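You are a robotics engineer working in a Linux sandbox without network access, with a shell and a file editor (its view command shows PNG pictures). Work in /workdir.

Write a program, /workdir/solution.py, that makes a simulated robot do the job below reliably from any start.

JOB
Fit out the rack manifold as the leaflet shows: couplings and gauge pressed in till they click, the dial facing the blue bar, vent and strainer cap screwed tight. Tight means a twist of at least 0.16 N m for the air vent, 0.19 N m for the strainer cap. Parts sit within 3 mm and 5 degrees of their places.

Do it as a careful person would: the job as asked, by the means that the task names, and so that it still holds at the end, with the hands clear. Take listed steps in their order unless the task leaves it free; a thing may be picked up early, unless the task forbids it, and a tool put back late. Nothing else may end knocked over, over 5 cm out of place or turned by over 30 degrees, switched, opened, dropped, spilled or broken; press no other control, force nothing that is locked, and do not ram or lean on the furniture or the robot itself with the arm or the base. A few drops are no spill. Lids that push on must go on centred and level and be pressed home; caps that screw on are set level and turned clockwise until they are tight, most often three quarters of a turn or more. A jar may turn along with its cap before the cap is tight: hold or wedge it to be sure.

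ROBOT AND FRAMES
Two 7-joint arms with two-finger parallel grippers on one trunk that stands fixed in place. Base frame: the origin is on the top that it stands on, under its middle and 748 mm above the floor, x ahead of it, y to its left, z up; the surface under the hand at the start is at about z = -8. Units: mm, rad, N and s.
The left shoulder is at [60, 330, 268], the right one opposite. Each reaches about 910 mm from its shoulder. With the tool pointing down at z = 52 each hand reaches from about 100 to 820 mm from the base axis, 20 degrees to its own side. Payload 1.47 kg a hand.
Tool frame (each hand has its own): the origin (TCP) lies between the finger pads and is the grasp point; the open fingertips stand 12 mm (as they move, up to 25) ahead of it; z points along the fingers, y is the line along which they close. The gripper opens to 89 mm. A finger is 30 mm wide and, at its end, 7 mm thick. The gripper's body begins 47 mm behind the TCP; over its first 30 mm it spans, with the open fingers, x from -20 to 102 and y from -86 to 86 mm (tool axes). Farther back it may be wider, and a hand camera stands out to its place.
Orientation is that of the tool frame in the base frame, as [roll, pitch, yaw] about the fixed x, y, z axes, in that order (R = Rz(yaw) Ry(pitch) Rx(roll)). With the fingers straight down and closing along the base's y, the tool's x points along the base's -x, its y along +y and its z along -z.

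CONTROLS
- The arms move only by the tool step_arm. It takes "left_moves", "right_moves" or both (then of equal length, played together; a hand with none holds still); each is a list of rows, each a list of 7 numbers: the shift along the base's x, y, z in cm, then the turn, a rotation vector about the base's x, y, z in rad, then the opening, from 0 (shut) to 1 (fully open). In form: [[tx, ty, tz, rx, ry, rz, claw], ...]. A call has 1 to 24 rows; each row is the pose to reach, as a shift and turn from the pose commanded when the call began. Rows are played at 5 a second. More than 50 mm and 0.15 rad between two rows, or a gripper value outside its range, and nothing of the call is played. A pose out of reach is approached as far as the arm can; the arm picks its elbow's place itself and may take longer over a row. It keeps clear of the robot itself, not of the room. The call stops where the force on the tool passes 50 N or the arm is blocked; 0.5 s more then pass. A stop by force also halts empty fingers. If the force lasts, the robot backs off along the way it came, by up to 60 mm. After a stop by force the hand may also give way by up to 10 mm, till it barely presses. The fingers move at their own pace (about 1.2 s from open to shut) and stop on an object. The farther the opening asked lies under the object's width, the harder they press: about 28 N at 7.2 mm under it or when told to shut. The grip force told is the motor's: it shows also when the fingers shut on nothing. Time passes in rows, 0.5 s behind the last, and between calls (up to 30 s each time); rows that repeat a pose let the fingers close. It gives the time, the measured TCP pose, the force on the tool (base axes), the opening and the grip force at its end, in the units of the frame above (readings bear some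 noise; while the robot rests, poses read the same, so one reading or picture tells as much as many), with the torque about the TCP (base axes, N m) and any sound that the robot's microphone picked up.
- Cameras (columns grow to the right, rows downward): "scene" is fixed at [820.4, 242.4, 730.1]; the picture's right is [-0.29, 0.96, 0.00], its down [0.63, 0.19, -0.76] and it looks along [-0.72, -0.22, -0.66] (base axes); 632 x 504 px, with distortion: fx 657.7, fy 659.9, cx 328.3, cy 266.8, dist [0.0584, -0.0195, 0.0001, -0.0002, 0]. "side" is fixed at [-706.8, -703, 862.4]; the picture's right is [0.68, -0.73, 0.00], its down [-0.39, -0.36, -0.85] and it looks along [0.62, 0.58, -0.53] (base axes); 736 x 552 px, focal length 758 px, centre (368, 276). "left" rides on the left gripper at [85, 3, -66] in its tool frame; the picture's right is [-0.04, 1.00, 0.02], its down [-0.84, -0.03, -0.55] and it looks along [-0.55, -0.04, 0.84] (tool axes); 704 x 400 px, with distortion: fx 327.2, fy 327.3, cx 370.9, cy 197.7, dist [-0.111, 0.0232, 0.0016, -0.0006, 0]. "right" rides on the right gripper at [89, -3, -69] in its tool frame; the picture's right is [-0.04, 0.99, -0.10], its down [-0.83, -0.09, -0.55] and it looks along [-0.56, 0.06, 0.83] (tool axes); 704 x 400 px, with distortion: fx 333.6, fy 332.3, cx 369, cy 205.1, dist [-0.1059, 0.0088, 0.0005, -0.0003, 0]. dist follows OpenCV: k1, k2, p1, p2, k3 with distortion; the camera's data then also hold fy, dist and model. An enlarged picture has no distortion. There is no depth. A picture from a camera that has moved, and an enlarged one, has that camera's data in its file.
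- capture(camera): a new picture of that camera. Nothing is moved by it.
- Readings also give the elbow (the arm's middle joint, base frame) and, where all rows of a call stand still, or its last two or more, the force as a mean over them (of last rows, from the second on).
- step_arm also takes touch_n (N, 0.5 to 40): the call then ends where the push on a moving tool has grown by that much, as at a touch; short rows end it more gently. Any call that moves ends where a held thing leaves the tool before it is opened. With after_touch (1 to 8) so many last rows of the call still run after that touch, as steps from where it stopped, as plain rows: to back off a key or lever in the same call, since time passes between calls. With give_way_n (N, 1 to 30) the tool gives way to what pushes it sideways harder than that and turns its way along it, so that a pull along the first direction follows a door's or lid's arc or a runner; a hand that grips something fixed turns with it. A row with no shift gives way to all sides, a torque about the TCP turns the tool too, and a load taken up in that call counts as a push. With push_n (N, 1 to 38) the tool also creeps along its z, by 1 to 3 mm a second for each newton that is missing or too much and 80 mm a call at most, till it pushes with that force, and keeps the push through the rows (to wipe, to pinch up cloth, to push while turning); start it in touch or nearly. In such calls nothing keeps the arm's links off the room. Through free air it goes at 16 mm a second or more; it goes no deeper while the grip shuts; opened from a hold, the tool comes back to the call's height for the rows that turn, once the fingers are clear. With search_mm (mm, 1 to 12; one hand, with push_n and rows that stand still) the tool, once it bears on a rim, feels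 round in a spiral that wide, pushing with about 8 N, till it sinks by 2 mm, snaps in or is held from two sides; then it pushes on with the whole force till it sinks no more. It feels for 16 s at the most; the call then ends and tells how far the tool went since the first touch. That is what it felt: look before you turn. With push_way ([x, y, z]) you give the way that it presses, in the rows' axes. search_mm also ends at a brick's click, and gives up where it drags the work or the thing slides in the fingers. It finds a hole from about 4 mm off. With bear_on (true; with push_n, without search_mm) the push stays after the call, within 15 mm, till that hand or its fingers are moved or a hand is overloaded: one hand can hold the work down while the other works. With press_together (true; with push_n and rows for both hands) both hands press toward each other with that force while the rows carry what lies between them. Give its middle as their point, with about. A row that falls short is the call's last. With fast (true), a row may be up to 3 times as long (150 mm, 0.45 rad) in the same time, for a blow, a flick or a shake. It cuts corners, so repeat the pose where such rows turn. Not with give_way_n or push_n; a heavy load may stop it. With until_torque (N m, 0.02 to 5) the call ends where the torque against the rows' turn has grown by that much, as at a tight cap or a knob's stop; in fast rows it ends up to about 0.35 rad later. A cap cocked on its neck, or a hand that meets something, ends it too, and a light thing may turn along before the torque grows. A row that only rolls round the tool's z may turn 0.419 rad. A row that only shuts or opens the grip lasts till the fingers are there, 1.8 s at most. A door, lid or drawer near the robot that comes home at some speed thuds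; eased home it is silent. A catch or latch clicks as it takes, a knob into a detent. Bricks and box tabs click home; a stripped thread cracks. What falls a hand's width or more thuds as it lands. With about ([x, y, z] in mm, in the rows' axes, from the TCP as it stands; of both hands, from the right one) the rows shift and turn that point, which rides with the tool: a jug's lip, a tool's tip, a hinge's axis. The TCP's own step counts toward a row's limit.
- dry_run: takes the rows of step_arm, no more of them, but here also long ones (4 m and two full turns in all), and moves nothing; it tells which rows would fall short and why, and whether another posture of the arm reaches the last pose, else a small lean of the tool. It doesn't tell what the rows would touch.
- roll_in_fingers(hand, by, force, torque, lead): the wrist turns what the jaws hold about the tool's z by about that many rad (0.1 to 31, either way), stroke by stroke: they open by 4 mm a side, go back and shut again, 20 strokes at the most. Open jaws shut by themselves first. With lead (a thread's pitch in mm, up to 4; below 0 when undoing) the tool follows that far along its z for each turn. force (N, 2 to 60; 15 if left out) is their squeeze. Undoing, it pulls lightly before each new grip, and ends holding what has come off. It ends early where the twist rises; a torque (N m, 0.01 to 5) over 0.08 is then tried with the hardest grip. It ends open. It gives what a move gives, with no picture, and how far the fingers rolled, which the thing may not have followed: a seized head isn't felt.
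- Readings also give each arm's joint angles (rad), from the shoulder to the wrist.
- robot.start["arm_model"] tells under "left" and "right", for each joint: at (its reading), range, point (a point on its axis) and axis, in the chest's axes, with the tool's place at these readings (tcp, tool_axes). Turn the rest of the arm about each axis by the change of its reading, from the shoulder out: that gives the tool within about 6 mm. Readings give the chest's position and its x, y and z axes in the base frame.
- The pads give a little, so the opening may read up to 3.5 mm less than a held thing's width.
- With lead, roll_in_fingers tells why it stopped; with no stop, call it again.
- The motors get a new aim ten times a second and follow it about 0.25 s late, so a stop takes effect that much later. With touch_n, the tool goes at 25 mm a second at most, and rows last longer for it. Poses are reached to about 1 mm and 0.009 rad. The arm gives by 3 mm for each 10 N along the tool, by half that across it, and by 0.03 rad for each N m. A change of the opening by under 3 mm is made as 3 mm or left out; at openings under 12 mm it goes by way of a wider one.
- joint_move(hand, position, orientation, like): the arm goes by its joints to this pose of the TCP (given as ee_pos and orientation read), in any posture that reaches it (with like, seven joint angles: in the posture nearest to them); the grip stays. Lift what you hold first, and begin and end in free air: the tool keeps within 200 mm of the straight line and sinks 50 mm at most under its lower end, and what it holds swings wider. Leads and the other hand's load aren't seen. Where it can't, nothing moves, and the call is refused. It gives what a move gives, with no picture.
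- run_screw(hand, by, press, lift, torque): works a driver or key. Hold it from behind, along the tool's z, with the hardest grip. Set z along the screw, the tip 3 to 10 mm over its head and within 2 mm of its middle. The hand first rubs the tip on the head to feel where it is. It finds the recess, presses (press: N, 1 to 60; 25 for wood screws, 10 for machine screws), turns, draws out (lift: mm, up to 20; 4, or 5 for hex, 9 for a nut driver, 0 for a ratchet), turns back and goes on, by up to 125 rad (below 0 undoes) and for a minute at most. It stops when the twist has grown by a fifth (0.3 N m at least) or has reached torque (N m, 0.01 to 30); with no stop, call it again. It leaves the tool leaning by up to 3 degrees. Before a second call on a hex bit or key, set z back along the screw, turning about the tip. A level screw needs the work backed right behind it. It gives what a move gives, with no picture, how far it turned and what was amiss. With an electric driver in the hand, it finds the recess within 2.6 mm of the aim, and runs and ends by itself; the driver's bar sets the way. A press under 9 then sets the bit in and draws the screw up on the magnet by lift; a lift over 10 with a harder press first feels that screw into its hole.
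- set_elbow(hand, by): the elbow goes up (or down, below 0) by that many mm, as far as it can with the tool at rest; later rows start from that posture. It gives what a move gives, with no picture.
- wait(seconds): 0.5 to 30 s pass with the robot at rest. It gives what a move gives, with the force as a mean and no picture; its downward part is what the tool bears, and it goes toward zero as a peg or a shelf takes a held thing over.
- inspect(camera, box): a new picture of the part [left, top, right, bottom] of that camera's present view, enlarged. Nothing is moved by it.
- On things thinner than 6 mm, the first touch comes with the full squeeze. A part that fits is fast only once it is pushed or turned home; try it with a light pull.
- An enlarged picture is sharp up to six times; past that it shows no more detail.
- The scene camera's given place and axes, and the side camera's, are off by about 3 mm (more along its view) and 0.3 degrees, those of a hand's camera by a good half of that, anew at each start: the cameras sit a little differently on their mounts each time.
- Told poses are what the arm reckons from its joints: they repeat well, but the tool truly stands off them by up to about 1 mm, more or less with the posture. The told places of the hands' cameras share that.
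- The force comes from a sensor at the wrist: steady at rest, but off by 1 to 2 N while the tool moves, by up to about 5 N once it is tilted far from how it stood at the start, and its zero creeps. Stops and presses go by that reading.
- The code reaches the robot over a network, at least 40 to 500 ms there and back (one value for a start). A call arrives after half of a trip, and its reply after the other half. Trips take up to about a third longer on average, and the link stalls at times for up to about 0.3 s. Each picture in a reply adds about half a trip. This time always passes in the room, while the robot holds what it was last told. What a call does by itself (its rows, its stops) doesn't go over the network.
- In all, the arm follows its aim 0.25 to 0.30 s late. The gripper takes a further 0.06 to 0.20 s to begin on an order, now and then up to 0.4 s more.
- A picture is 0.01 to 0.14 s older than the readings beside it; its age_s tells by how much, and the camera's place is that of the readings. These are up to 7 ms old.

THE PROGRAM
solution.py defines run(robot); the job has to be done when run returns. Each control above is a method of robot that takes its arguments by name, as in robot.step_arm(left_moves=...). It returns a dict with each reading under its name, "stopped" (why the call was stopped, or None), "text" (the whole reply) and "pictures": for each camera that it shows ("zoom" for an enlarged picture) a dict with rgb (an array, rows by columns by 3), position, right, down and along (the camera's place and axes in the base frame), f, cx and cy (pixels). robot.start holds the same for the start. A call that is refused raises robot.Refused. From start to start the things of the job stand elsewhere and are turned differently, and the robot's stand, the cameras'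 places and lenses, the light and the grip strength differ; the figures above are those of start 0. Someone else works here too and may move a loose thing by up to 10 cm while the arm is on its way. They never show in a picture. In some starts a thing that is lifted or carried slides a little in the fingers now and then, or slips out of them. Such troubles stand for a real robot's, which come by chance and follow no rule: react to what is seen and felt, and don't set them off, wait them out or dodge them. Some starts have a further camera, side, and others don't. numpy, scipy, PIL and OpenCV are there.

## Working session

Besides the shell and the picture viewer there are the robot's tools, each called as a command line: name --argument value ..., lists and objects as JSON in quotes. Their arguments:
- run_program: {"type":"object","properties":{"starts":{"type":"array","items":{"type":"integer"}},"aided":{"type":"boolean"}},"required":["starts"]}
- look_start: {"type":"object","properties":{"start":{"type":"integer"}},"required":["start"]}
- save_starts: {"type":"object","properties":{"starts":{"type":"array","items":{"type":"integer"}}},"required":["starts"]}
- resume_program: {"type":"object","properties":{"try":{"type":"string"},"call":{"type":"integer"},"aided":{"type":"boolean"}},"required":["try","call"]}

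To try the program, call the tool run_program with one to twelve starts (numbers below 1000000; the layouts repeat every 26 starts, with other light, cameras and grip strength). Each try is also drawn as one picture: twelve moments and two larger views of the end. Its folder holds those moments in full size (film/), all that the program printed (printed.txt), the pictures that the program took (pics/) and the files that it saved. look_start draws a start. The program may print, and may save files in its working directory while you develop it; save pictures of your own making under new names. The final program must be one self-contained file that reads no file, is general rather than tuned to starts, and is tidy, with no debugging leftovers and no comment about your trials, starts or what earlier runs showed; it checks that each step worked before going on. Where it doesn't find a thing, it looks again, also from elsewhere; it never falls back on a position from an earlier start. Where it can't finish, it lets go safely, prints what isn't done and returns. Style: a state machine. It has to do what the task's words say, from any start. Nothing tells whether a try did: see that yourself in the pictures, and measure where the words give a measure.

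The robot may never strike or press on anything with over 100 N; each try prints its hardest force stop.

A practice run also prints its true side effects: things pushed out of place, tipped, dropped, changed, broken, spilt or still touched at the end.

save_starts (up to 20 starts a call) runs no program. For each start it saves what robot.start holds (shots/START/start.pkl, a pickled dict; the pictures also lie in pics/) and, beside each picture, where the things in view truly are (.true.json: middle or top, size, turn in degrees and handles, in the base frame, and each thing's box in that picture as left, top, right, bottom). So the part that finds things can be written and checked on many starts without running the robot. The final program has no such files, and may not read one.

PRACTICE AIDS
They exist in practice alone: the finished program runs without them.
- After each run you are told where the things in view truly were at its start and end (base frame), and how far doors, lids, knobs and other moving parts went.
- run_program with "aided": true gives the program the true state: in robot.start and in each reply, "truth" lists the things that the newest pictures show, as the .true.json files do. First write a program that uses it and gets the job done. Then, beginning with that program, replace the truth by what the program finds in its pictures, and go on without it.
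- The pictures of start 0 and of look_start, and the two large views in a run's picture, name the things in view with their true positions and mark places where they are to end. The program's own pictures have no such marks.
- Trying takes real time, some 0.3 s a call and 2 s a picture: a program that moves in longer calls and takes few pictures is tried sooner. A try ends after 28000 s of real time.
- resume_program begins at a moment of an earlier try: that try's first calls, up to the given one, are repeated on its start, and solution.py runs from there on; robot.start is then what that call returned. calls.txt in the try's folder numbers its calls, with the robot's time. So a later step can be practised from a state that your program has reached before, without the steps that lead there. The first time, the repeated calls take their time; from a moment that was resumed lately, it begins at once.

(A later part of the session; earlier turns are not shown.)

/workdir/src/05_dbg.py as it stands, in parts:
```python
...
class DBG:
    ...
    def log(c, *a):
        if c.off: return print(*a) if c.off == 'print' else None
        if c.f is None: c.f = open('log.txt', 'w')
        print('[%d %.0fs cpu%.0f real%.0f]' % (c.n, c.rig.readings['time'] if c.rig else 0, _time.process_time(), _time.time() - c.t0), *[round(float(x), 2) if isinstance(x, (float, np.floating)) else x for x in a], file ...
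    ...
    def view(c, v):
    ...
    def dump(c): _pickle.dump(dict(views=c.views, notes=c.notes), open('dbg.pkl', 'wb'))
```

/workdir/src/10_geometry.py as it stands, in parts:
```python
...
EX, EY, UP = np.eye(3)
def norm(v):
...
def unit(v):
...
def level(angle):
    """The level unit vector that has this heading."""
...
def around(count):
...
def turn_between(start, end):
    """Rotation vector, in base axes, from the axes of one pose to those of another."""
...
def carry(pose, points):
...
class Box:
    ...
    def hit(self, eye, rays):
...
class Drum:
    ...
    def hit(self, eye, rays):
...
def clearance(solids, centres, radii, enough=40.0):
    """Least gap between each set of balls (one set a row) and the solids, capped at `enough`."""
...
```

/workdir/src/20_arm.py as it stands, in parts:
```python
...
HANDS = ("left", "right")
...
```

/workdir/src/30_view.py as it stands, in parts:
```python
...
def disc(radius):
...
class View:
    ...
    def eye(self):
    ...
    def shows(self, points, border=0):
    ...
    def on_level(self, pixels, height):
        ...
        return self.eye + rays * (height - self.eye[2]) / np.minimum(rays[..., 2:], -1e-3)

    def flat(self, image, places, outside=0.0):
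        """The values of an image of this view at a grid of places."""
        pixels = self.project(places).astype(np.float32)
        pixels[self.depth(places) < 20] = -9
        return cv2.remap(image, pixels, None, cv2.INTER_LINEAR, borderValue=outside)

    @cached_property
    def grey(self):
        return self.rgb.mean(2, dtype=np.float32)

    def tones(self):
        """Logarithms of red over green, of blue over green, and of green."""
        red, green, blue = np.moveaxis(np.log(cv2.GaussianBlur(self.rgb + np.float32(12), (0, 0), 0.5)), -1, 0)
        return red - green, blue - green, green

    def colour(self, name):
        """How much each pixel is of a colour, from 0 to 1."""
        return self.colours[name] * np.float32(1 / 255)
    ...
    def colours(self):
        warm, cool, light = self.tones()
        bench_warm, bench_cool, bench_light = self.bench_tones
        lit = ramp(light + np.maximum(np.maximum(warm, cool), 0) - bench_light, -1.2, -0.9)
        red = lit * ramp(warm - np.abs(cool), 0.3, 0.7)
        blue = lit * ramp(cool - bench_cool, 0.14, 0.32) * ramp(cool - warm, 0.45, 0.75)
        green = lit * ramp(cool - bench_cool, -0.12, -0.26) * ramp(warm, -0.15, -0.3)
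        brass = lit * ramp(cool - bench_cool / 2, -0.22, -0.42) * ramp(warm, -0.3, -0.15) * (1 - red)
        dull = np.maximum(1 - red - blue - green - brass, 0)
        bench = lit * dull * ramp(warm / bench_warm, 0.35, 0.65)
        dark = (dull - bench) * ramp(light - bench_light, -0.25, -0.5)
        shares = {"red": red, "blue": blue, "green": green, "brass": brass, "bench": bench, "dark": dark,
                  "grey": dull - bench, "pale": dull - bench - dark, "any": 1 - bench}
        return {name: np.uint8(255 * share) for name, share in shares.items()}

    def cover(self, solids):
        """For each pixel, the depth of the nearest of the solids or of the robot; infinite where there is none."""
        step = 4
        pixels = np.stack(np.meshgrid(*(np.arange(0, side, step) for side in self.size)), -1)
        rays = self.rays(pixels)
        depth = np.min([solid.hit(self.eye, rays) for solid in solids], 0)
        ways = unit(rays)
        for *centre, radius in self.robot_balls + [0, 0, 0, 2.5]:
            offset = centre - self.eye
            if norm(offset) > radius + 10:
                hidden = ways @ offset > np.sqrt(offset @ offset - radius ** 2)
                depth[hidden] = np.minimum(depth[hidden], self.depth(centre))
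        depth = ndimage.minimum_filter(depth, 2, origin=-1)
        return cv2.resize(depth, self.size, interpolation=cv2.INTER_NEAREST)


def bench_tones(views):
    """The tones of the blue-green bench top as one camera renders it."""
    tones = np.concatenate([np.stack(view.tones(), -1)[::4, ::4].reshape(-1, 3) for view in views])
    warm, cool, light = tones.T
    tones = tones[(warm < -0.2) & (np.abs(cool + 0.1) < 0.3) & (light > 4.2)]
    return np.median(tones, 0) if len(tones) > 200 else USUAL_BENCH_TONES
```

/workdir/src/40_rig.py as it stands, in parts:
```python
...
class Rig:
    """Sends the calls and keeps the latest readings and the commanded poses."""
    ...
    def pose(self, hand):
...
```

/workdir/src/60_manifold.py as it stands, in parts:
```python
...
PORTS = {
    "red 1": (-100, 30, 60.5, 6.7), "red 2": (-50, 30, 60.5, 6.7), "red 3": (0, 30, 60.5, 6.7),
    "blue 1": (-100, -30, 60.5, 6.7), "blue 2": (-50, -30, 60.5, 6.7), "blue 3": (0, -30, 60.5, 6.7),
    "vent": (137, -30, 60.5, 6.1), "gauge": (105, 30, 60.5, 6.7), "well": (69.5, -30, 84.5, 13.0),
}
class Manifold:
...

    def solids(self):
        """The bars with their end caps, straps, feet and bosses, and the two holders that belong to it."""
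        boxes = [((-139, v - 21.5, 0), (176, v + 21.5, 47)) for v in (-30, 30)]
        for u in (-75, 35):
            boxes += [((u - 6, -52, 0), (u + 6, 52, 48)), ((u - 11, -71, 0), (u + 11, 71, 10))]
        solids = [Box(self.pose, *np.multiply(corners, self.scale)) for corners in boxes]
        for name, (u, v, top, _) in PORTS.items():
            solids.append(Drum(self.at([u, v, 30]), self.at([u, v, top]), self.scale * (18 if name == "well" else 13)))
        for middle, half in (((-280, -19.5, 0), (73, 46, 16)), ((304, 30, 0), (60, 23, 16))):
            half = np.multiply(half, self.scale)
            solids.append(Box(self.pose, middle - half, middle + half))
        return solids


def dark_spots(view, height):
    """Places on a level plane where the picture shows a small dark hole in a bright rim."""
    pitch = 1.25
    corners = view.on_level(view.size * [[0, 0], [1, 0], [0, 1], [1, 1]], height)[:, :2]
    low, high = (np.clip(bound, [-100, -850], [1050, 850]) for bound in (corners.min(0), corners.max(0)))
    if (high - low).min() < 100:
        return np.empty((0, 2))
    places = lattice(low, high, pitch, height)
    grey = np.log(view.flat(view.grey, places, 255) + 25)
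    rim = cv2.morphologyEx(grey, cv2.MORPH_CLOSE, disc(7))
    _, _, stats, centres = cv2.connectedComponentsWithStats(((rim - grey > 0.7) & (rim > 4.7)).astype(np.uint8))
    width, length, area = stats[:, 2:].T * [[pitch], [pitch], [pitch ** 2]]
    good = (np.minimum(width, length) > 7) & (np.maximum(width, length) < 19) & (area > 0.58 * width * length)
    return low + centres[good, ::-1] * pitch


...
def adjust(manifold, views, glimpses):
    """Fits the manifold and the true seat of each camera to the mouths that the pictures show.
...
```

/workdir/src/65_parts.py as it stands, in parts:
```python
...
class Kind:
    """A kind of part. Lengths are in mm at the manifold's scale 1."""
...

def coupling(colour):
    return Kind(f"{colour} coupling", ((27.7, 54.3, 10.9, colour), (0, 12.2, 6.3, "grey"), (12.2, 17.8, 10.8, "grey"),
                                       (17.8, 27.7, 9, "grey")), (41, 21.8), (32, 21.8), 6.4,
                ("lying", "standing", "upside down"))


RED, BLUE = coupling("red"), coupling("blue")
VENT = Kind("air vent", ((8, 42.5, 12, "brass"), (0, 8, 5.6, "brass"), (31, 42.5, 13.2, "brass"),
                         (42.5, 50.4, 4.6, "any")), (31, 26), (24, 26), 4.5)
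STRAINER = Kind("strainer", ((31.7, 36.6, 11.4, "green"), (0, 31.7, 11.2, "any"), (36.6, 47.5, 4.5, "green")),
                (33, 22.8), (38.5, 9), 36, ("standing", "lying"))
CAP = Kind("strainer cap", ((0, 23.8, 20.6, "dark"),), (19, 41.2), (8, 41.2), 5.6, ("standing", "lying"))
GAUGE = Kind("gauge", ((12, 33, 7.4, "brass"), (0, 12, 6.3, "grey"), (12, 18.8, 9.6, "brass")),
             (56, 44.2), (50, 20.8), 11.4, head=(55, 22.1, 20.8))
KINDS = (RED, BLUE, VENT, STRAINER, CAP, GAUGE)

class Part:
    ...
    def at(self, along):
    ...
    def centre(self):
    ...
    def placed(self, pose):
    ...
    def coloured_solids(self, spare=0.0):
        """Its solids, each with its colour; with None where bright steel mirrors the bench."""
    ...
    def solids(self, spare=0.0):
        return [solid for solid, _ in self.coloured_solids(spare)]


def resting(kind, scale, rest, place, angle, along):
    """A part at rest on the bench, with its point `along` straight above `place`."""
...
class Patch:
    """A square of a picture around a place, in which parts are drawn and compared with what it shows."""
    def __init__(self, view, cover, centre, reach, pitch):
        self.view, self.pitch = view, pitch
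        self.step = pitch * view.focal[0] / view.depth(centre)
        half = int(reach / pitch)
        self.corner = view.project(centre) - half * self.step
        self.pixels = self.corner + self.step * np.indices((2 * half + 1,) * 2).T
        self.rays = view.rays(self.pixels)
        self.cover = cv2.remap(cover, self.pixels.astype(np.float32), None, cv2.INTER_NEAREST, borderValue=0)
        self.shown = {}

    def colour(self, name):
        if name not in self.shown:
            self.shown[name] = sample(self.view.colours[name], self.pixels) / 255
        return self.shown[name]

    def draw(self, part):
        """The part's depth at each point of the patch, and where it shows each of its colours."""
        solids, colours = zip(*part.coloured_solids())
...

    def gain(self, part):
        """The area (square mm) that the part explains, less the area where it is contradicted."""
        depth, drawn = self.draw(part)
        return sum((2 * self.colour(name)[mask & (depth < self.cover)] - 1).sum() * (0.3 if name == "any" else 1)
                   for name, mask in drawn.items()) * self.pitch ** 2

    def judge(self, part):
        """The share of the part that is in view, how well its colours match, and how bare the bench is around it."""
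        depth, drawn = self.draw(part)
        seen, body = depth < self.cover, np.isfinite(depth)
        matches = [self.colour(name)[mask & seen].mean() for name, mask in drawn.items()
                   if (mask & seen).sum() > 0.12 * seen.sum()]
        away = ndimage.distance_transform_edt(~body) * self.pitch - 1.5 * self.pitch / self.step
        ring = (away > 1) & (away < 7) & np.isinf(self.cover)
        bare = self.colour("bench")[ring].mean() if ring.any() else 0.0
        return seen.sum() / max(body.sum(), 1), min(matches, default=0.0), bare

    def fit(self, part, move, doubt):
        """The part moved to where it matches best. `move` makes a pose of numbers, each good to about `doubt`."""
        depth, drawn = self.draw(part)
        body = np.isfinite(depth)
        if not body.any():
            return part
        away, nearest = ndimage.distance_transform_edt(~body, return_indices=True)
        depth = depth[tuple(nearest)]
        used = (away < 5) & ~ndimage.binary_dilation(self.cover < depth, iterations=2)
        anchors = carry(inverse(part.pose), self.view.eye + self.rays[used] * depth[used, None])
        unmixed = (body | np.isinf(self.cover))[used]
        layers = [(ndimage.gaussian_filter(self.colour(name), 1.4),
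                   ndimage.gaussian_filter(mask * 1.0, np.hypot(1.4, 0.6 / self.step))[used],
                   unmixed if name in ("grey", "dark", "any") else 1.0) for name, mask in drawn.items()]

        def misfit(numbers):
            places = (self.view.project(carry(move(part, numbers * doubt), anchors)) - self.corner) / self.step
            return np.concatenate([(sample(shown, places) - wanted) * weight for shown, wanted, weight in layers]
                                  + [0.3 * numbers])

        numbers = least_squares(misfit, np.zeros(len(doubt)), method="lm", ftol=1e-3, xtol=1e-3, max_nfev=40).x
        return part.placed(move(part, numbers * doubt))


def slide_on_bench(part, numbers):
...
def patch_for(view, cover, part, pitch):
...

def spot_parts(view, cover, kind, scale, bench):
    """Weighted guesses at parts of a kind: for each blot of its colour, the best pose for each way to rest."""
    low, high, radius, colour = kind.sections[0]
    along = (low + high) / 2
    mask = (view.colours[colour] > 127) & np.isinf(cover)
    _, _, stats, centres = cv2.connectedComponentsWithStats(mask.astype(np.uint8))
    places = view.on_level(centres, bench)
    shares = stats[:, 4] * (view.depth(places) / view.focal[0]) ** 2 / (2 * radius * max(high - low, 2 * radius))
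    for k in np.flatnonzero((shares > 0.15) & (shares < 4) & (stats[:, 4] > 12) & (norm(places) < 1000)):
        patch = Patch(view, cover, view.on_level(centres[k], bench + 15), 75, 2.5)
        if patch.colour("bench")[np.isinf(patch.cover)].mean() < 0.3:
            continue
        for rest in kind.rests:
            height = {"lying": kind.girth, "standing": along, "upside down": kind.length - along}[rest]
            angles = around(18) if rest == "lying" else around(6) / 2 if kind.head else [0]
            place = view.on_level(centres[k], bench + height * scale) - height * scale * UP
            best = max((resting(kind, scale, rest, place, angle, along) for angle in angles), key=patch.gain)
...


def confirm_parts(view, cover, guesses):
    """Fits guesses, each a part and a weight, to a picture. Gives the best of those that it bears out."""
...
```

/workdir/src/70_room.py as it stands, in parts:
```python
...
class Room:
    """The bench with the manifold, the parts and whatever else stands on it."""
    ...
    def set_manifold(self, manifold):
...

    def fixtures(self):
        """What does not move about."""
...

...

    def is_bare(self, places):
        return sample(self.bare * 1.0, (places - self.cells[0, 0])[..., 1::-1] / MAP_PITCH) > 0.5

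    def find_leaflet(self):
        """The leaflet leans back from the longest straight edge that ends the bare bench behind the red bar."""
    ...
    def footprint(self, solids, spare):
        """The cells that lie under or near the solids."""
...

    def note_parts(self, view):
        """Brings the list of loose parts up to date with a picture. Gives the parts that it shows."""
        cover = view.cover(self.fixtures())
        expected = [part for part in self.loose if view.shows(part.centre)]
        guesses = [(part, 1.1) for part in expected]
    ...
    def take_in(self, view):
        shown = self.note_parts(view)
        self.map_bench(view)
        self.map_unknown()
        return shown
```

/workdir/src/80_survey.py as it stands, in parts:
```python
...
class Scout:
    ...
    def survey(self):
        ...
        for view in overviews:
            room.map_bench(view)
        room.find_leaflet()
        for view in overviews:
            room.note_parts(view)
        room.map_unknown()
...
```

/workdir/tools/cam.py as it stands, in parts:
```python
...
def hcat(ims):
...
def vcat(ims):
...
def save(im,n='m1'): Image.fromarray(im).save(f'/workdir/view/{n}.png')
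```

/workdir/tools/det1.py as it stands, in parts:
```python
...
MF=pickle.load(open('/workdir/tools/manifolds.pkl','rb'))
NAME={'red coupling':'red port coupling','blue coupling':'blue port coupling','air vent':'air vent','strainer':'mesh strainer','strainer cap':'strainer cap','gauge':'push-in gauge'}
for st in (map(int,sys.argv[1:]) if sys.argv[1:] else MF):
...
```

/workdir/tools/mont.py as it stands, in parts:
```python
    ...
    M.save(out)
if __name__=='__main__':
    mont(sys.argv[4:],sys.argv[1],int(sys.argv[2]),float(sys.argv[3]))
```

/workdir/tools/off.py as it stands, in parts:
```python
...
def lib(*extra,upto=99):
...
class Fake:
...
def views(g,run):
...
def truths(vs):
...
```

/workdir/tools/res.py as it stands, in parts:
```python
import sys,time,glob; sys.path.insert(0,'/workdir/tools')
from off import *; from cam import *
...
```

View /workdir/view/m1.png

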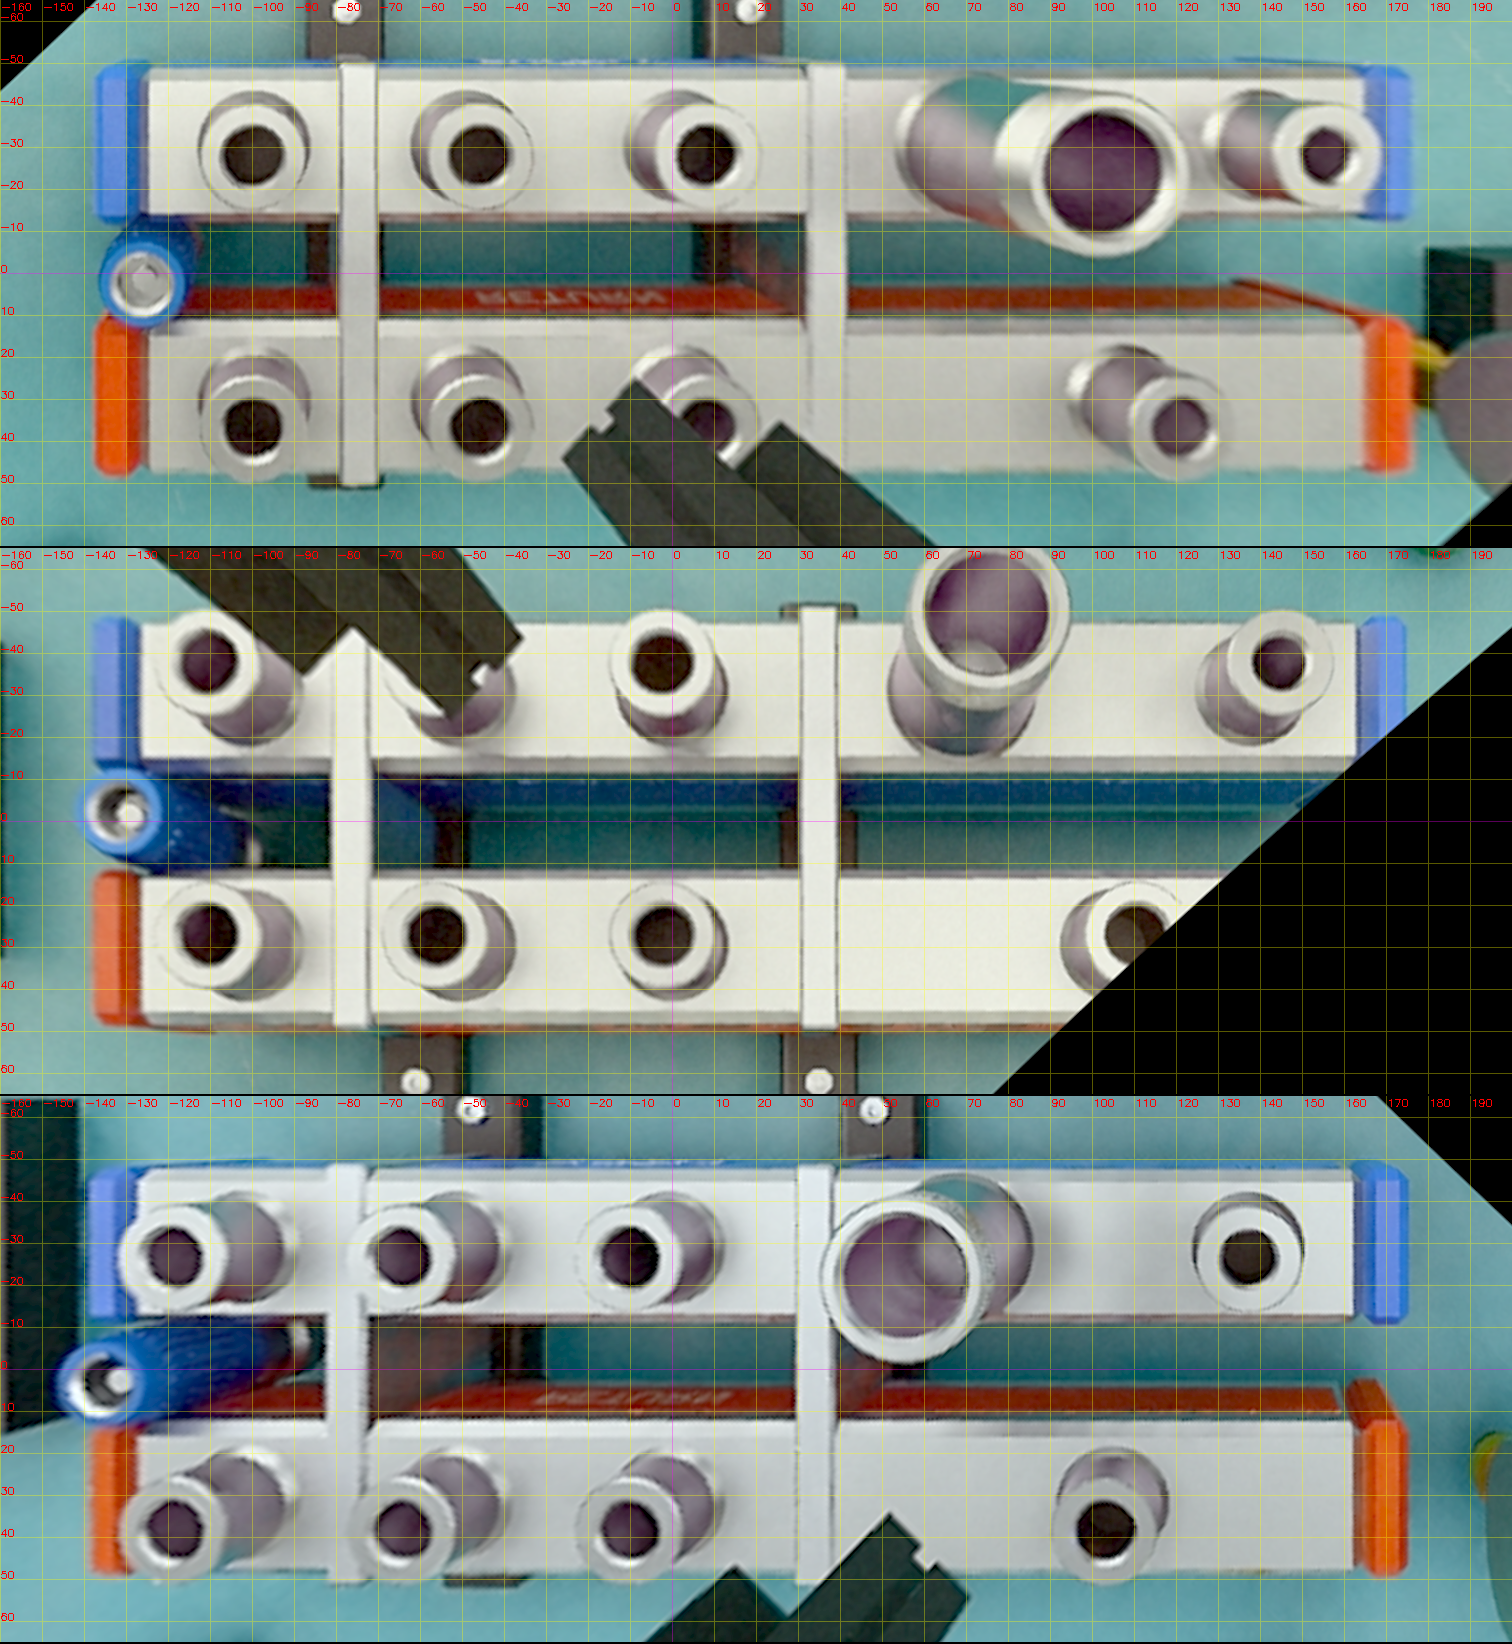

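```bash
cd /workdir && python3 - <<'E'
p='src/60_manifold.py'; s=open(p).read()
s=s.replace('"vent": (137, -30, 60.5, 6.1), "gauge": (105, 30, 60.5, 6.7), "well": (69.5, -30, 84.5, 13.0)','"vent": (136, -30, 60.5, 6.1), "gauge": (104.3, 30, 60.5, 6.7), "well": (68, -30, 81.2, 13.0)')
a=s.index('    def solids(self):'); b=s.index('def dark_spots')
s=s[:a]+'''    def coloured_solids(self):
        """The bars with their end caps, straps, feet and bosses, and the two holders that belong to it."""
        boxes = []
        for colour, v in (("red", 30), ("blue", -30)):
            boxes += [((-127, v - 18, 38), (163, v + 18, 44), "grey"), ((-127, v - 18, 0), (163, v + 18, 38), colour),
                      ((-138, v - 19, 0), (-127, v + 19, 45), colour), ((163, v - 19, 0), (174, v + 19, 45), colour)]
        for u in (-76, 34):
            boxes += [((u - 5, -50, 0), (u + 5, 50, 46), "grey"), ((u - 11, -71, 0), (u + 11, 71, 9), "dark")]
        solids = [(Box(self.pose, *np.multiply(corners, self.scale)), colour) for *corners, colour in boxes]
        for name, (u, v, top, _) in PORTS.items():
            radius = self.scale * (17 if name == "well" else 12.5)
            solids.append((Drum(self.at([u, v, 30]), self.at([u, v, top]), radius), "grey"))
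        for middle, half in (((-280, -19.5, 0), (73, 46, 16)), ((304, 30, 0), (60, 23, 16))):
            half = np.multiply(half, self.scale)
            solids.append((Box(self.pose, middle - half, middle + half), "dark"))
        return solids


'''+s[b:]
open(p,'w').write(s)

p='src/30_view.py'; s=open(p).read()
a=s.index('    def cover(self, solids):'); b=s.index('def bench_tones')
s=s[:a].rstrip('\n')+'''


class Cover:
    """Where known things, given as solids with their colours, and the robot stand in a picture."""

    def __init__(self, view, coloured_solids):
        step = 3
        rays = view.rays(np.stack(np.meshgrid(*(np.arange(0, side, step) for side in view.size)), -1))
        ways = unit(rays).astype(np.float32)
        depth = np.full(rays.shape[:2], np.inf, np.float32)
        front = np.full(rays.shape[:2], "", "U5")

        def sighted(centre, radius):
            offset = np.float32(centre - view.eye)
            if norm(offset) < radius:
                return np.nonzero(depth)
            return np.nonzero(ways @ offset > np.sqrt(offset @ offset - radius ** 2))

        def enter(where, depths, colour):
            front[tuple(index[depths < depth[where]] for index in where)] = colour
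            depth[where] = np.minimum(depth[where], depths)

        def spread(image, shrink):
            return shrink(image, 2, origin=-1).repeat(step, 0).repeat(step, 1)[:view.size[1], :view.size[0]]

        for solid, colour in coloured_solids:
            where = sighted(solid.centre, norm(solid.extent))
            enter(where, solid.hit(view.eye, rays[where]), colour or "any")
        for ball in view.robot_balls + [0, 0, 0, 2.5]:
            if norm(ball[:3] - view.eye) > ball[3] + 10 and view.depth(ball[:3]) > -ball[3]:
                enter(sighted(ball[:3], ball[3]), view.depth(ball[:3]), "any")
        self.depth = spread(depth, ndimage.minimum_filter)
        # For each colour, where the known things may show it themselves.
        self.explains = {name: np.isfinite(self.depth) for name in ("grey", "dark", "any")}
        for name in ("red", "blue", "green", "brass"):
            self.explains[name] = spread((front == name) | (front == "any"), ndimage.maximum_filter)


'''+s[b:]
s=s.replace('"pale": dull - bench - dark, ','')
s=s.replace('''    def colour(self, name):
        """How much each pixel is of a colour, from 0 to 1."""
        return self.colours[name] * np.float32(1 / 255)

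    @cached_property
    def colours(self):
''','''    @cached_property
    def colours(self):
        """For each colour, how much each pixel is of it, from 0 to 255."""
''')
open(p,'w').write(s)

p='src/65_parts.py'; s=open(p).read()
a=s.index('def coupling(colour)'); b=s.index('KINDS = ')
s=s[:a]+'''def coupling(colour):
    sections = ((27.5, 53.8, 10.9, colour), (0, 12.2, 6.3, "grey"), (12.2, 17.8, 10.8, "grey"),
                (17.8, 27.5, 9, "grey"), (50, 53.9, 7, None))
    return Kind(f"{colour} coupling", sections, (41, 21.8), (32, 21.8), 6.4, ("lying", "standing", "upside down"))


RED, BLUE = coupling("red"), coupling("blue")
VENT = Kind("air vent", ((8, 42.2, 12, "brass"), (0, 8, 5.6, "brass"), (31, 42.2, 13.1, "brass"),
                         (42.2, 50, 4.6, "any")), (31, 26), (24, 26), 4.5)
STRAINER = Kind("strainer", ((31.5, 36.4, 11.4, "green"), (0, 31.5, 11.2, "any"), (36.4, 47.2, 4.5, "green")),
                (33, 22.8), (38.5, 9), 34, ("standing", "lying"))
CAP = Kind("strainer cap", ((0, 23.7, 20.7, "dark"),), (19, 41.4), (8, 41.4), 2.5, ("standing", "lying"))
GAUGE = Kind("gauge", ((12, 33, 7.4, "brass"), (0, 12, 6.3, "grey"), (12, 18.8, 9.6, "brass")),
             (56, 44.2), (50, 20.9), 11.4, head=(54.4, 22.1, 20.9))
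'''+s[b:]
a=s.index('        self.cover = cv2.remap'); b=s.index('    def colour(self, name):')
s=s[:a]+'''        column, row = np.moveaxis(np.clip(self.pixels.round(), 0, view.size - 1).astype(int), -1, 0)
        inside = ((self.pixels >= 0) & (self.pixels <= view.size - 1)).all(-1)
        self.cover = np.where(inside, cover.depth[row, column], 0)
        self.explained = {name: mask[row, column] for name, mask in cover.explains.items()}
        self.shown = {}

'''+s[b:]
a=s.index('    def gain(self'); b=s.index('    def fit(self')
s=s[:a]+'''    def gain(self, part):
        """The area (square mm) that only the part explains, less the area where it is contradicted."""
        depth, drawn = self.draw(part)
        total = 0.0
        for name, mask in drawn.items():
            votes = np.minimum(2 * self.colour(name) - 1, np.where(self.explained[name], 0.15, 1))
            total += votes[mask & (depth < self.cover)].sum() * (0.3 if name == "any" else 1)
        return total * self.pitch ** 2

    def judge(self, part):
        """The share of the part that is in view, how well its colours match, and how much clutter surrounds it."""
        depth, drawn = self.draw(part)
        seen, body = depth < self.cover, np.isfinite(depth)
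        matches = [self.colour(name)[mask & seen].mean() for name, mask in drawn.items()
                   if (mask & seen).sum() > (0.5 if name == "any" else 0.12) * seen.sum()]
        away = ndimage.distance_transform_edt(~body) * self.pitch - 1.5 * self.pitch / self.step
        ring = (away > 1) & (away < 7)
        free = ring & np.isinf(self.cover)
        clutter = self.colour("any")[free].sum() / max(free.sum(), 0.5 * ring.sum(), 1)
        return seen.sum() / max(body.sum(), 1), min(matches, default=0.0), clutter

'''+s[b:]
s=s.replace('''        unmixed = (body | np.isinf(self.cover))[used]
''','').replace('''                   unmixed if name in ("grey", "dark", "any") else 1.0) for name''','''                   (mask | ~self.explained[name])[used]) for name''')
a=s.index('def spot_parts')
s=s[:a]+'''def blots(view, cover, colour, area, bench):
    """The middles (pixels) of the unexplained blots of a colour that are very roughly of an area."""
    mask = ((view.colours[colour] > 127) & ~cover.explains[colour]).astype(np.uint8)
    _, _, stats, centres = cv2.connectedComponentsWithStats(cv2.morphologyEx(mask, cv2.MORPH_OPEN, disc(1)))
    places = view.on_level(centres, bench)
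    shares = stats[:, 4] * (view.depth(places) / view.focal[0]) ** 2 / area
    return centres[(shares > 0.15) & (shares < 4) & (norm(places) < 1100)]


def spot_parts(view, cover, kind, scale, bench):
    """Weighted guesses at parts of a kind: for each blot of its colour, the best pose for each way to rest."""
    low, high, radius, colour = kind.sections[0]
    marks = [(colour, (low + high) / 2, 2 * radius * max(high - low, 2 * radius), kind.rests)]
    if kind.head:
        marks.append(("grey", kind.head[0], 2 * kind.head[1] * kind.head[2], ["standing"]))
    for colour, along, area, rests in marks:
        for pixel in blots(view, cover, colour, area, bench):
            patch = Patch(view, cover, view.on_level(pixel, bench + 15), 75, 2.5)
            if (patch.colour("any") * np.isinf(patch.cover)).mean() > 0.45:
                continue
            for rest in rests:
                height = {"lying": kind.girth, "standing": along, "upside down": kind.length - along}[rest]
                angles = around(18) if rest == "lying" else around(6) / 2 if kind.head else [0]
                heights = [height, high] if rest == "standing" and not kind.head else [height]
                places = [view.on_level(pixel, bench + height * scale) - height * scale * UP for height in heights]
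                best = max((resting(kind, scale, rest, place, angle, along) for angle in angles for place in places),
                           key=patch.gain)
                if patch.gain(best) > (300 if colour in ("grey", "dark") else 0):
                    yield best, 1.0 if rest == kind.rests[0] else 0.75


def confirm_parts(view, cover, guesses, fixtures):
    """Fits guesses, each a part and a weight, to a picture. Gives the best of those that it bears out."""
    found = []
    for part, weight in guesses:
        grain = view.depth(part.centre) / view.focal[0]
        doubt = np.array([5, 5, 0.3 if part.rest == "lying" or part.kind.head else 0])
        for pitch in (2.2, 1.2, 0.7)[:2 if grain > 0.8 else 3]:
            patch = patch_for(view, cover, part, pitch)
            part = patch.fit(part, slide_on_bench, doubt)
        (in_view, match, clutter), gain = patch.judge(part), patch.gain(part)
        balls = part.balls(inner=True)
        overlap = -clearance(fixtures, balls[:, :3], balls[:, 3])
        part.marks = in_view, match, clutter, gain, overlap  #DBG
        if DBG.off == "all": print("      ", part.kind.name, part.rest, part.centre, np.array(part.marks))  #DBG
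        if (in_view > 0.45 and match > 0.55 and clutter < 0.3 and overlap < 2 + 1.5 * grain
                and gain > (400 if part.kind in (CAP, GAUGE) else 100)):
            part.grain = grain / in_view ** 2
            found.append((weight * gain, part))
    parts = []
    for _, part in sorted(found, key=lambda entry: -entry[0]):
        sights = np.array([part.centre, part.at(np.mean(part.kind.sections[0][:2]))]) - view.eye
        if not any(np.isfinite(solid.hit(view.eye, sights)).any() for better in parts for solid in better.solids(1.5)):
            parts.append(part)
    return parts
'''
s=s.replace('''        return [solid for solid, _ in self.coloured_solids(spare)]
''','''        return [solid for solid, colour in self.coloured_solids(spare) if colour]

    def balls(self):
        """Balls (x, y, z, radius) that roughly fill it."""
        kind = self.kind
        radius = min(kind.girth, kind.length / 2) - 1
        if kind.head or kind.girth > kind.length / 2:
            middle, reach = kind.head[:2] if kind.head else (kind.length / 2, kind.girth)
            ring = (reach - radius) * np.array([level(angle) for angle in around(8)])
            balls = [(*offset, radius) for offset in (ring[:, ::-1] if kind.head else ring) + middle * UP]
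        else:
            balls = [(0, 0, along, radius) for along in np.linspace(21, kind.length - radius - 1, 4)]
        if kind.length > 30:
            balls += [(0, 0, 6, 5), (0, 0, 21, 8)]
        balls = np.array(balls) * self.scale
        return np.c_[carry(self.pose, balls[:, :3]), balls[:, 3]]
''').replace("balls(inner=True)","balls()")
open(p,'w').write(s)

p='src/70_room.py'; s=open(p).read()
a=s.index('    def fixtures(self)'); b=s.index('    def is_bare')
s=s[:a]+'''    def coloured_fixtures(self):
        return ([(solid, "any") for solid in self.stand + self.leaflet]
                + (self.manifold.coloured_solids() if self.manifold else []))

    def fixtures(self):
        return [solid for solid, _ in self.coloured_fixtures()]

    def cover(self, view, without=None):
        fitted = [part for part in self.in_ports.values() if part is not without]
        return Cover(view, self.coloured_fixtures() + [item for part in fitted for item in part.coloured_solids(2)])

    def solids(self, without=None):
        """All that a hand has to keep clear of."""
        parts = [part for part in (*self.loose, *self.in_ports.values()) if part is not without]
        return (self.fixtures() + self.unknown + [Box(np.eye(4), [-2000, -2000, -500], [2000, 2000, self.bench])]
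                + [solid for part in parts for solid in part.solids(1.5)])

    def map_bench(self, view, cover):
        """Marks where a picture shows the bare bench."""
        bright = view.tones()[2] > view.bench_tones[2] - 0.8
        shown = (view.colours["bench"] > 200) & bright & np.isinf(cover.depth)
        self.bare |= view.flat(cv2.erode(shown.astype(np.uint8), disc(1)), self.cells) > 0

'''+s[b:]
s=s.replace('''    def note_parts(self, view):''','''    def note_parts(self, view, cover):''').replace("        cover = view.cover(self.fixtures())\n","")
s=s.replace("confirm_parts(view, cover, guesses)","confirm_parts(view, cover, guesses, self.fixtures())")
s=s.replace('''        shown = self.note_parts(view)
        self.map_bench(view)
''','''        cover = self.cover(view)
        shown = self.note_parts(view, cover)
        self.map_bench(view, cover)
''')
open(p,'w').write(s)
p='src/80_survey.py'; s=open(p).read()
s=s.replace("room.map_bench(view)","room.map_bench(view, room.cover(view))").replace("room.note_parts(view)","room.note_parts(view, room.cover(view))")
open(p,'w').write(s)
s=open('src/05_dbg.py').read().replace("if c.off == 'print' else","if c.off in ('print','all') else"); open('src/05_dbg.py','w').write(s)
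E
cat > tools/rooms.py <<'E'
"""rebuild rooms from the survey runs, compare with truth; saves /tmp/room_N.pkl"""
import sys,time,glob; sys.path.insert(0,'/workdir/tools')
from off import *; from cam import *
g=lib(); globals().update(g)
NAME={'red coupling':'red port coupling','blue coupling':'blue port coupling','air vent':'air vent','strainer':'mesh strainer','strainer cap':'strainer cap','gauge':'push-in gauge'}
def build(st,verbose=False):
    vs,no=views(g,'0*_start%d'%st); r=[n for n in no if n['tag']=='room'][0]; vs=[v for v in vs if v.n<=r['n']]; M=Manifold(*r['numbers']); T=truths(vs)
    for v in vs: v.pose=v.told@r['corr'][v.camera]; v.bench_tones=r['tones'][v.camera]
    M,corr=adjust(M,vs,{}); rig=Rig(Fake(st%26)); room=Room(rig); room.set_manifold(M)
    hv=[v for v in vs if v.camera in HANDS]; far=[v for v in hv if v.eye[2]>340]; DBG.off='all' if verbose else 'quiet'
    for v in far: room.map_bench(v,room.cover(v))
    room.find_leaflet(); t0=time.time()
    for v in hv:
        if verbose: print('view',v.n)
        room.take_in(v)
    return room,T,(time.time()-t0)/len(hv)
def picture(room,T):
    im=np.zeros(room.bare.shape+(3,),np.uint8); im[room.bare]=(0,110,110)
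    im[room.unknown[0].field<0]=(150,100,0); im[room.unknown[1].field<0]=(150,0,0); im[room.footprint(room.fixtures(),0)]=150
    im[room.footprint([s for p in room.loose for s in p.solids()],0)]=255
    return im[::-1,::-1][20:330,40:510].copy()
if __name__=='__main__':
    ims=[]; a=[int(x) for x in sys.argv[1:] if x!='-v']
    for st in a or range(130,145):
        room,T,dt=build(st,'-v' in sys.argv); left=list(room.loose); errs=[]; miss=[]
        for t in T:
            c=[p for p in left if NAME[p.kind.name]==t['name'] and norm(p.centre-t['centre'])<10]
            if c: left.remove(c[0]); errs.append('%s%.1f'%(t['name'][0],norm(c[0].centre-t['centre'])))
            elif t['name'] in NAME.values(): miss.append((t['name'],t['centre'],t['tilt']))
        print(st,'%.1fs'%dt,*errs,'MISS' if miss else '',*miss)
        for p in left: print('    FP',p.kind.name,p.rest,p.centre.round(),round(p.grain,1),np.array(p.marks))
        pickle.dump(dict(numbers=room.manifold.numbers,bare=room.bare,leaflet=[b.__dict__ for b in room.leaflet],loose=[(KINDS.index(p.kind),p.pose,p.grain) for p in room.loose if p not in left]),open('/workdir/tools/room_%d.pkl'%(st%26),'wb'))
        ims.append(picture(room,T)); cv2.putText(ims[-1],str(st),(3,14),0,.5,(255,255,0),1)
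    save(cv2.resize(vcat([hcat(ims[i:i+4]) for i in range(0,len(ims),4)]),None,fx=.8,fy=.8,interpolation=cv2.INTER_AREA))
E
python3 tools/res.py | tail -9; rm -f view/*; python3 tools/rooms.py
```

```text
(-100.0, 30.0, 60.5) 73 [ 0.13 -0.11  0.15] [0.11 0.1  0.12]
(-50.0, 30.0, 60.5) 103 [-0.06 -0.02 -0.23] [0.09 0.1  0.08]
(0.0, 30.0, 60.5) 80 [-0.05  0.05 -0.32] [0.12 0.1  0.06]
(-50.0, -30.0, 60.5) 91 [-0.05  0.02  0.04] [0.1  0.07 0.07]
(0.0, -30.0, 60.5) 113 [-0.06  0.1   0.06] [0.08 0.07 0.08]
(136.0, -30.0, 60.5) 70 [0.04 0.03 0.07] [0.13 0.11 0.15]
(68.0, -30.0, 81.2) 41 [-0.02 -0.14  0.04] [0.1  0.14 0.1 ]
(-100.0, -30.0, 60.5) 80 [0.19 0.05 0.39] [0.13 0.1  0.11]
(104.3, 30.0, 60.5) 71 [ 0.08 -0.02 -0.15] [0.11 0.11 0.14]
130 1.5s m0.7 b1.0 b3.0 b1.3 r4.4 r6.9 r1.5 s0.9 a2.2 p1.1 
    FP strainer cap lying [220. -35.  13.] 4.0 [  0.63   0.97   0.03 573.07   2.81]
131 1.4s m3.0 b2.4 r2.9 r0.8 r2.8 s2.3 a3.0 p3.0 MISS ('blue port coupling', [149.0, -299.0, 2.0], 90) ('blue port coupling', [400.0, -367.0, 2.0], 90)
    FP gauge standing [603.  14.  30.] 1.4 [  1.     0.95   0.08 678.54 -40.  ]
132 1.8s m1.0 b2.0 b0.7 b0.5 r0.4 r1.1 s1.6 a1.2 p0.6 MISS ('red port coupling', [435.0, -100.0, 10.0], 90)
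    FP strainer cap lying [ 326. -196.   20.] 3.0 [  0.71   0.93   0.08 590.44   1.67]
    FP strainer cap lying [ 326. -240.   20.] 2.1 [  0.62   0.98   0.1  414.82   1.55]
133 1.5s m1.1 b3.7 b2.0 b1.5 r1.2 r1.8 r2.1 s3.9 a4.4 p5.0 
    FP gauge standing [619.  26.  34.] 1.3 [  1.     0.95   0.01 656.43 -40.  ]
134 2.0s m1.4 b0.9 b1.0 b0.9 r0.8 r2.4 r1.2 s3.1 a0.9 p0.4 
    FP gauge standing [597.  89.  30.] 1.5 [  1.     0.96   0.04 726.42 -40.  ]
    FP gauge standing [ 286. -181.   30.] 0.8 [  0.93   1.     0.08 405.55   2.23]
135 1.8s m1.1 b1.1 b1.1 b0.7 r5.2 r0.7 r1.9 s1.6 a2.8 MISS ('push-in gauge', [171.0, -386.0, 2.0], 90)
    FP gauge standing [671.  46.  31.] 1.5 [  1.     0.79   0.3  482.46 -40.  ]
136 1.9s m1.2 b0.9 b1.3 b0.4 r0.5 r1.7 r0.5 s3.6 a1.5 p1.8 
    FP gauge standing [ 880. -354.   33.] 1.5 [  1.     0.94   0.03 632.47 -40.  ]
137 1.9s m1.3 b0.5 b0.5 r2.1 r0.5 r1.0 s2.3 a1.6 p1.3 MISS ('blue port coupling', [121.0, -13.0, 7.0], 90)
    FP blue coupling standing [136. -12.  24.] 1.4 [  0.66   0.79   0.02 118.12  -7.5 ]
    FP gauge standing [292. 319.  35.] 1.4 [  1.     0.95   0.02 650.19 -40.  ]
138 2.0s m1.8 b0.7 b1.5 b0.7 r0.5 r0.8 s1.3 p1.7 MISS ('red port coupling', [306.0, -24.0, 3.0], 90) ('air vent', [274.0, -602.0, 5.0], 90)
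    FP air vent lying [ 280. -591.    6.] 1.2 [  0.97   0.64   0.01 292.28 -32.19]
    FP red coupling upside down [299. -15.  21.] 1.2 [  0.87   0.83   0.12 303.47 -10.9 ]
    FP gauge standing [579. 143.  33.] 1.4 [  1.     0.9    0.02 561.15 -40.  ]
    FP gauge standing [581. 176.  33.] 1.4 [  1.     0.94   0.02 772.25 -40.  ]
139 1.8s m1.1 b1.5 b1.7 b3.7 r1.9 r2.9 r0.9 s1.4 a2.4 p2.0 
140 1.7s m2.1 b1.0 b1.5 b1.3 r1.5 r1.7 r3.2 s1.0 a2.5 p2.1 
    FP gauge standing [599. 183.  35.] 1.5 [  1.     0.93   0.02 642.22 -40.  ]
    FP gauge standing [604. 215.  35.] 1.6 [  1.     0.88   0.15 695.12 -40.  ]
141 1.8s m1.7 b1.8 b2.2 b2.7 r0.9 r0.3 r3.3 s2.7 a0.7 p4.5 
    FP gauge standing [566. 129.  40.] 1.3 [  1.     0.94   0.   676.43 -40.  ]
    FP strainer cap lying [ 293. -213.   21.] 1.6 [  0.64   0.96   0.08 429.54   2.57]
142 1.0s m0.7 b1.8 b1.6 b1.4 r0.9 r1.3 r1.6 a1.3 p2.5 MISS ('strainer cap', [509.0, -307.0, 5.0], 0)
    FP strainer cap lying [ 501. -302.   13.] 0.7 [  1.     0.92   0.   785.11 -33.52]
143 0.9s m0.6 b1.2 b2.2 b1.3 r1.8 r4.1 r2.9 s2.4 a4.8 p0.7 
    FP blue coupling lying [877.  64.   7.] 6.9 [  0.58   0.61   0.26 103.25 -40.  ]
    FP gauge standing [872. 213.  35.] 1.6 [  1.     0.94   0.11 608.69 -40.  ]
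144 0.7s m5.3 b2.8 b2.1 b2.1 r3.7 r2.8 r3.1 s2.5 a5.0 p2.0 
```

View /workdir/view/m1.png

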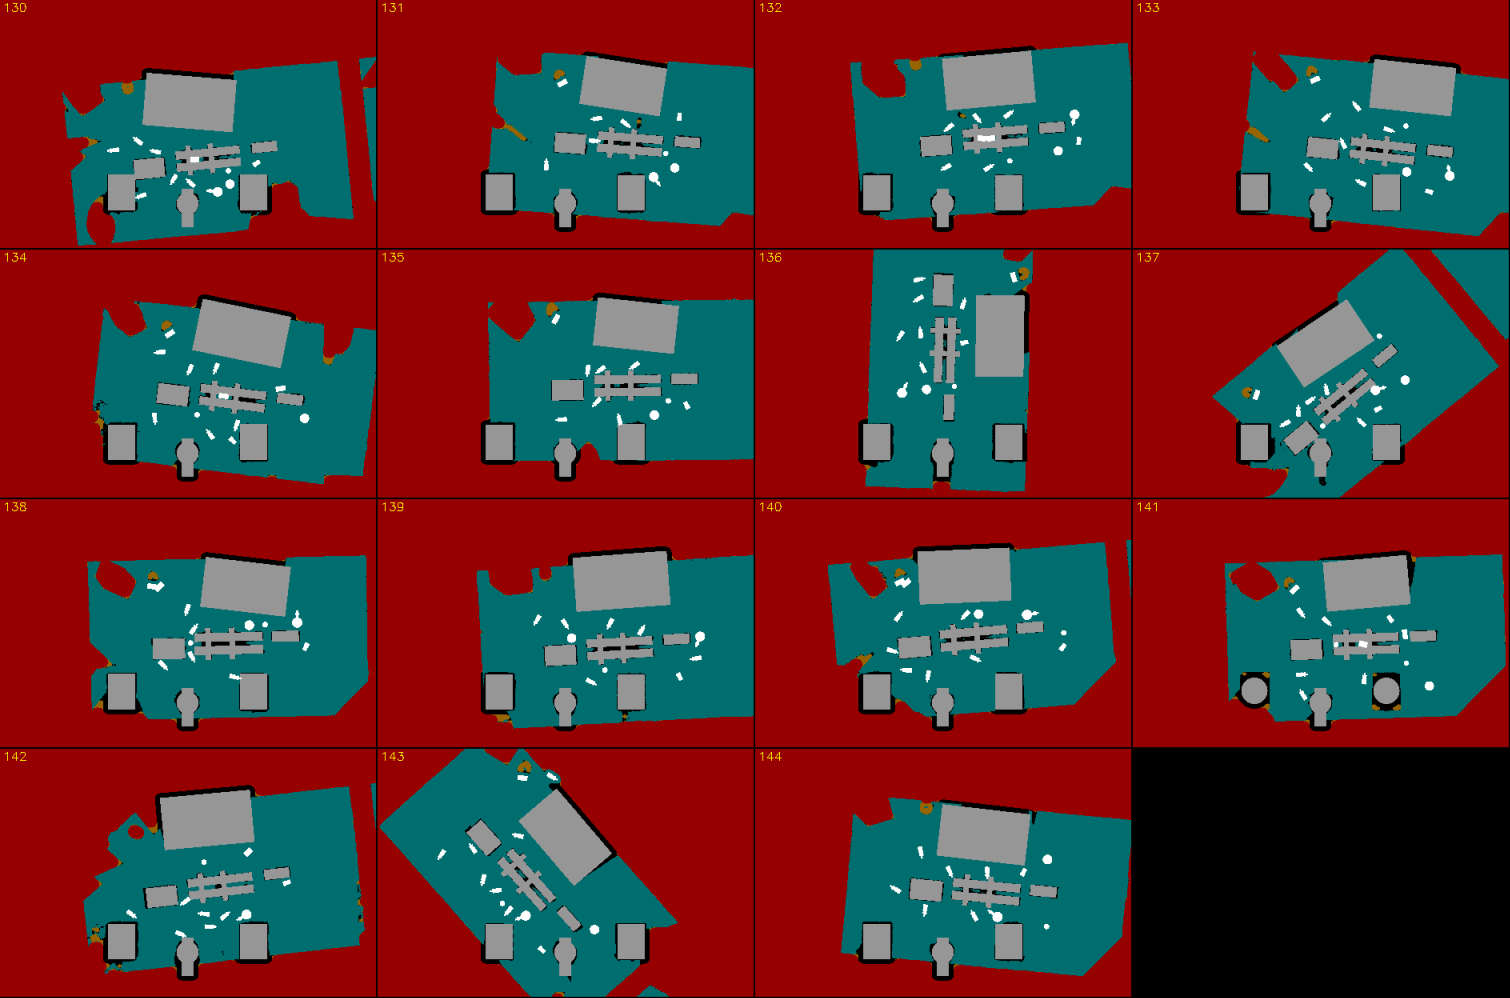

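```bash
cd /workdir && rm -f view/* && cat > tools/acc.py <<'E'
"""fit accuracy from true poses in all views"""
import sys; sys.path.insert(0,'/workdir/tools')
from rooms import *
KN={v:[k for k in KINDS if k.name==n][0] for n,v in NAME.items()}
def true_parts(t,scale,bench):
    K=KN[t['name']]; c=np.array([*t['centre'][:2],bench]); y=np.radians(t['yaw'])
    if t['tilt']<45: return resting(K,scale,'standing',c,y-np.pi/2,0)
    return resting(K,scale,'lying',c,y+np.pi+(np.pi/2 if K.head else 0),K.length/2)
def overlay(v,cov,p,txt=''):
    P=Patch(v,cov,p.centre,52,.6); im=cv2.remap(v.rgb,P.pixels.astype(np.float32),None,1); im=(255*(im/255.)**.7).astype(np.uint8); d,dr=P.draw(p)
    im[(P.cover<np.minimum(d,1e5))&(np.indices(d.shape).sum(0)%6==0)]=(255,0,255)
    for m in dr.values(): im[m^ndimage.binary_erosion(m)]=(255,255,0)
    cv2.putText(im,txt,(2,11),0,.38,(255,255,255),1); return im
if __name__=='__main__':
    E={}; bad=[]
    for st in range(130,145):
        vs,no=views(g,'0*_start%d'%st); r=[n for n in no if n['tag']=='room'][0]; M=Manifold(*r['numbers']); T=truths(vs)
        for v in vs: v.pose=v.told@r['corr'][v.camera]; v.bench_tones=r['tones'][v.camera]
        M,corr=adjust(M,vs,{}); room=Room(Rig(Fake(st%26))); room.set_manifold(M)
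        for v in vs:
            if v.camera not in HANDS or v.eye[2]>340: continue
            cov=room.cover(v)
            for t in T:
                if t['name'] not in KN: continue
                p=true_parts(t,M.scale,room.bench)
                if not v.shows(p.centre,30): continue
                iv=patch_for(v,cov,p,1.2).judge(p)[0]
                if iv<.9: continue
                f=confirm_parts(v,cov,[(p.placed(slide_on_bench(p,np.array([2,-2,.1*(p.rest=='lying')]))),1)],room.fixtures()); el=np.degrees(np.arcsin(unit(v.eye-p.centre)[2]))
                if el<45: continue
                if not f: bad.append((9,overlay(v,cov,p,'%d/%d none %s'%(st,v.n,np.round(patch_for(v,cov,p,1.2).judge(p)[1:],2))))); continue
                q=f[0]; d=q.centre-p.centre; ax=p.pose[:3,2] if p.rest=='lying' else unit((v.eye-p.centre)*[1,1,0])
                E.setdefault((p.kind.name,p.rest),[]).append([d@ax,d@np.cross(UP,ax),d@unit((v.eye-p.centre)*[1,1,0]),np.degrees(turn_between(p.pose,q.pose)[2])])
                bad.append((norm(d),overlay(v,cov,q,'%d/%d %.1f el%d'%(st,v.n,norm(d),el))))
    for k,e in E.items(): print(k,len(e),'along,across,toward eye,yaw: mean',np.median(e,0),'sd',1.48*np.median(np.abs(e-np.median(e,0)),0))
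    bad.sort(key=lambda b:-b[0]); ims=[b[1] for b in bad[:54]]; save(vcat([hcat(ims[i:i+9]) for i in range(0,54,9)]))
E
python3 tools/acc.py
```

```text
('strainer cap', 'standing') 24 along,across,toward eye,yaw: mean [1.37 0.05 1.37 0.  ] sd [0.82 0.78 0.82 0.  ]
('gauge', 'lying') 23 along,across,toward eye,yaw: mean [0.04 0.11 0.05 1.4 ] sd [0.54 0.9  1.26 1.81]
('blue coupling', 'lying') 112 along,across,toward eye,yaw: mean [ 0.58 -0.05 -0.3  -0.47] sd [0.65 0.98 1.   1.36]
('strainer', 'standing') 41 along,across,toward eye,yaw: mean [-0.32 -0.17 -0.32  0.  ] sd [0.51 0.61 0.51 0.  ]
('red coupling', 'lying') 94 along,across,toward eye,yaw: mean [ 0.66 -0.03 -0.45 -0.01] sd [0.74 0.66 1.08 1.51]
('air vent', 'lying') 21 along,across,toward eye,yaw: mean [-1.87 -0.21 -1.5  -0.49] sd [1.52 1.28 1.63 1.78]
('gauge', 'standing') 4 along,across,toward eye,yaw: mean [-1.3  -1.2  -1.3   1.25] sd [1.19 1.74 1.19 1.38]
```

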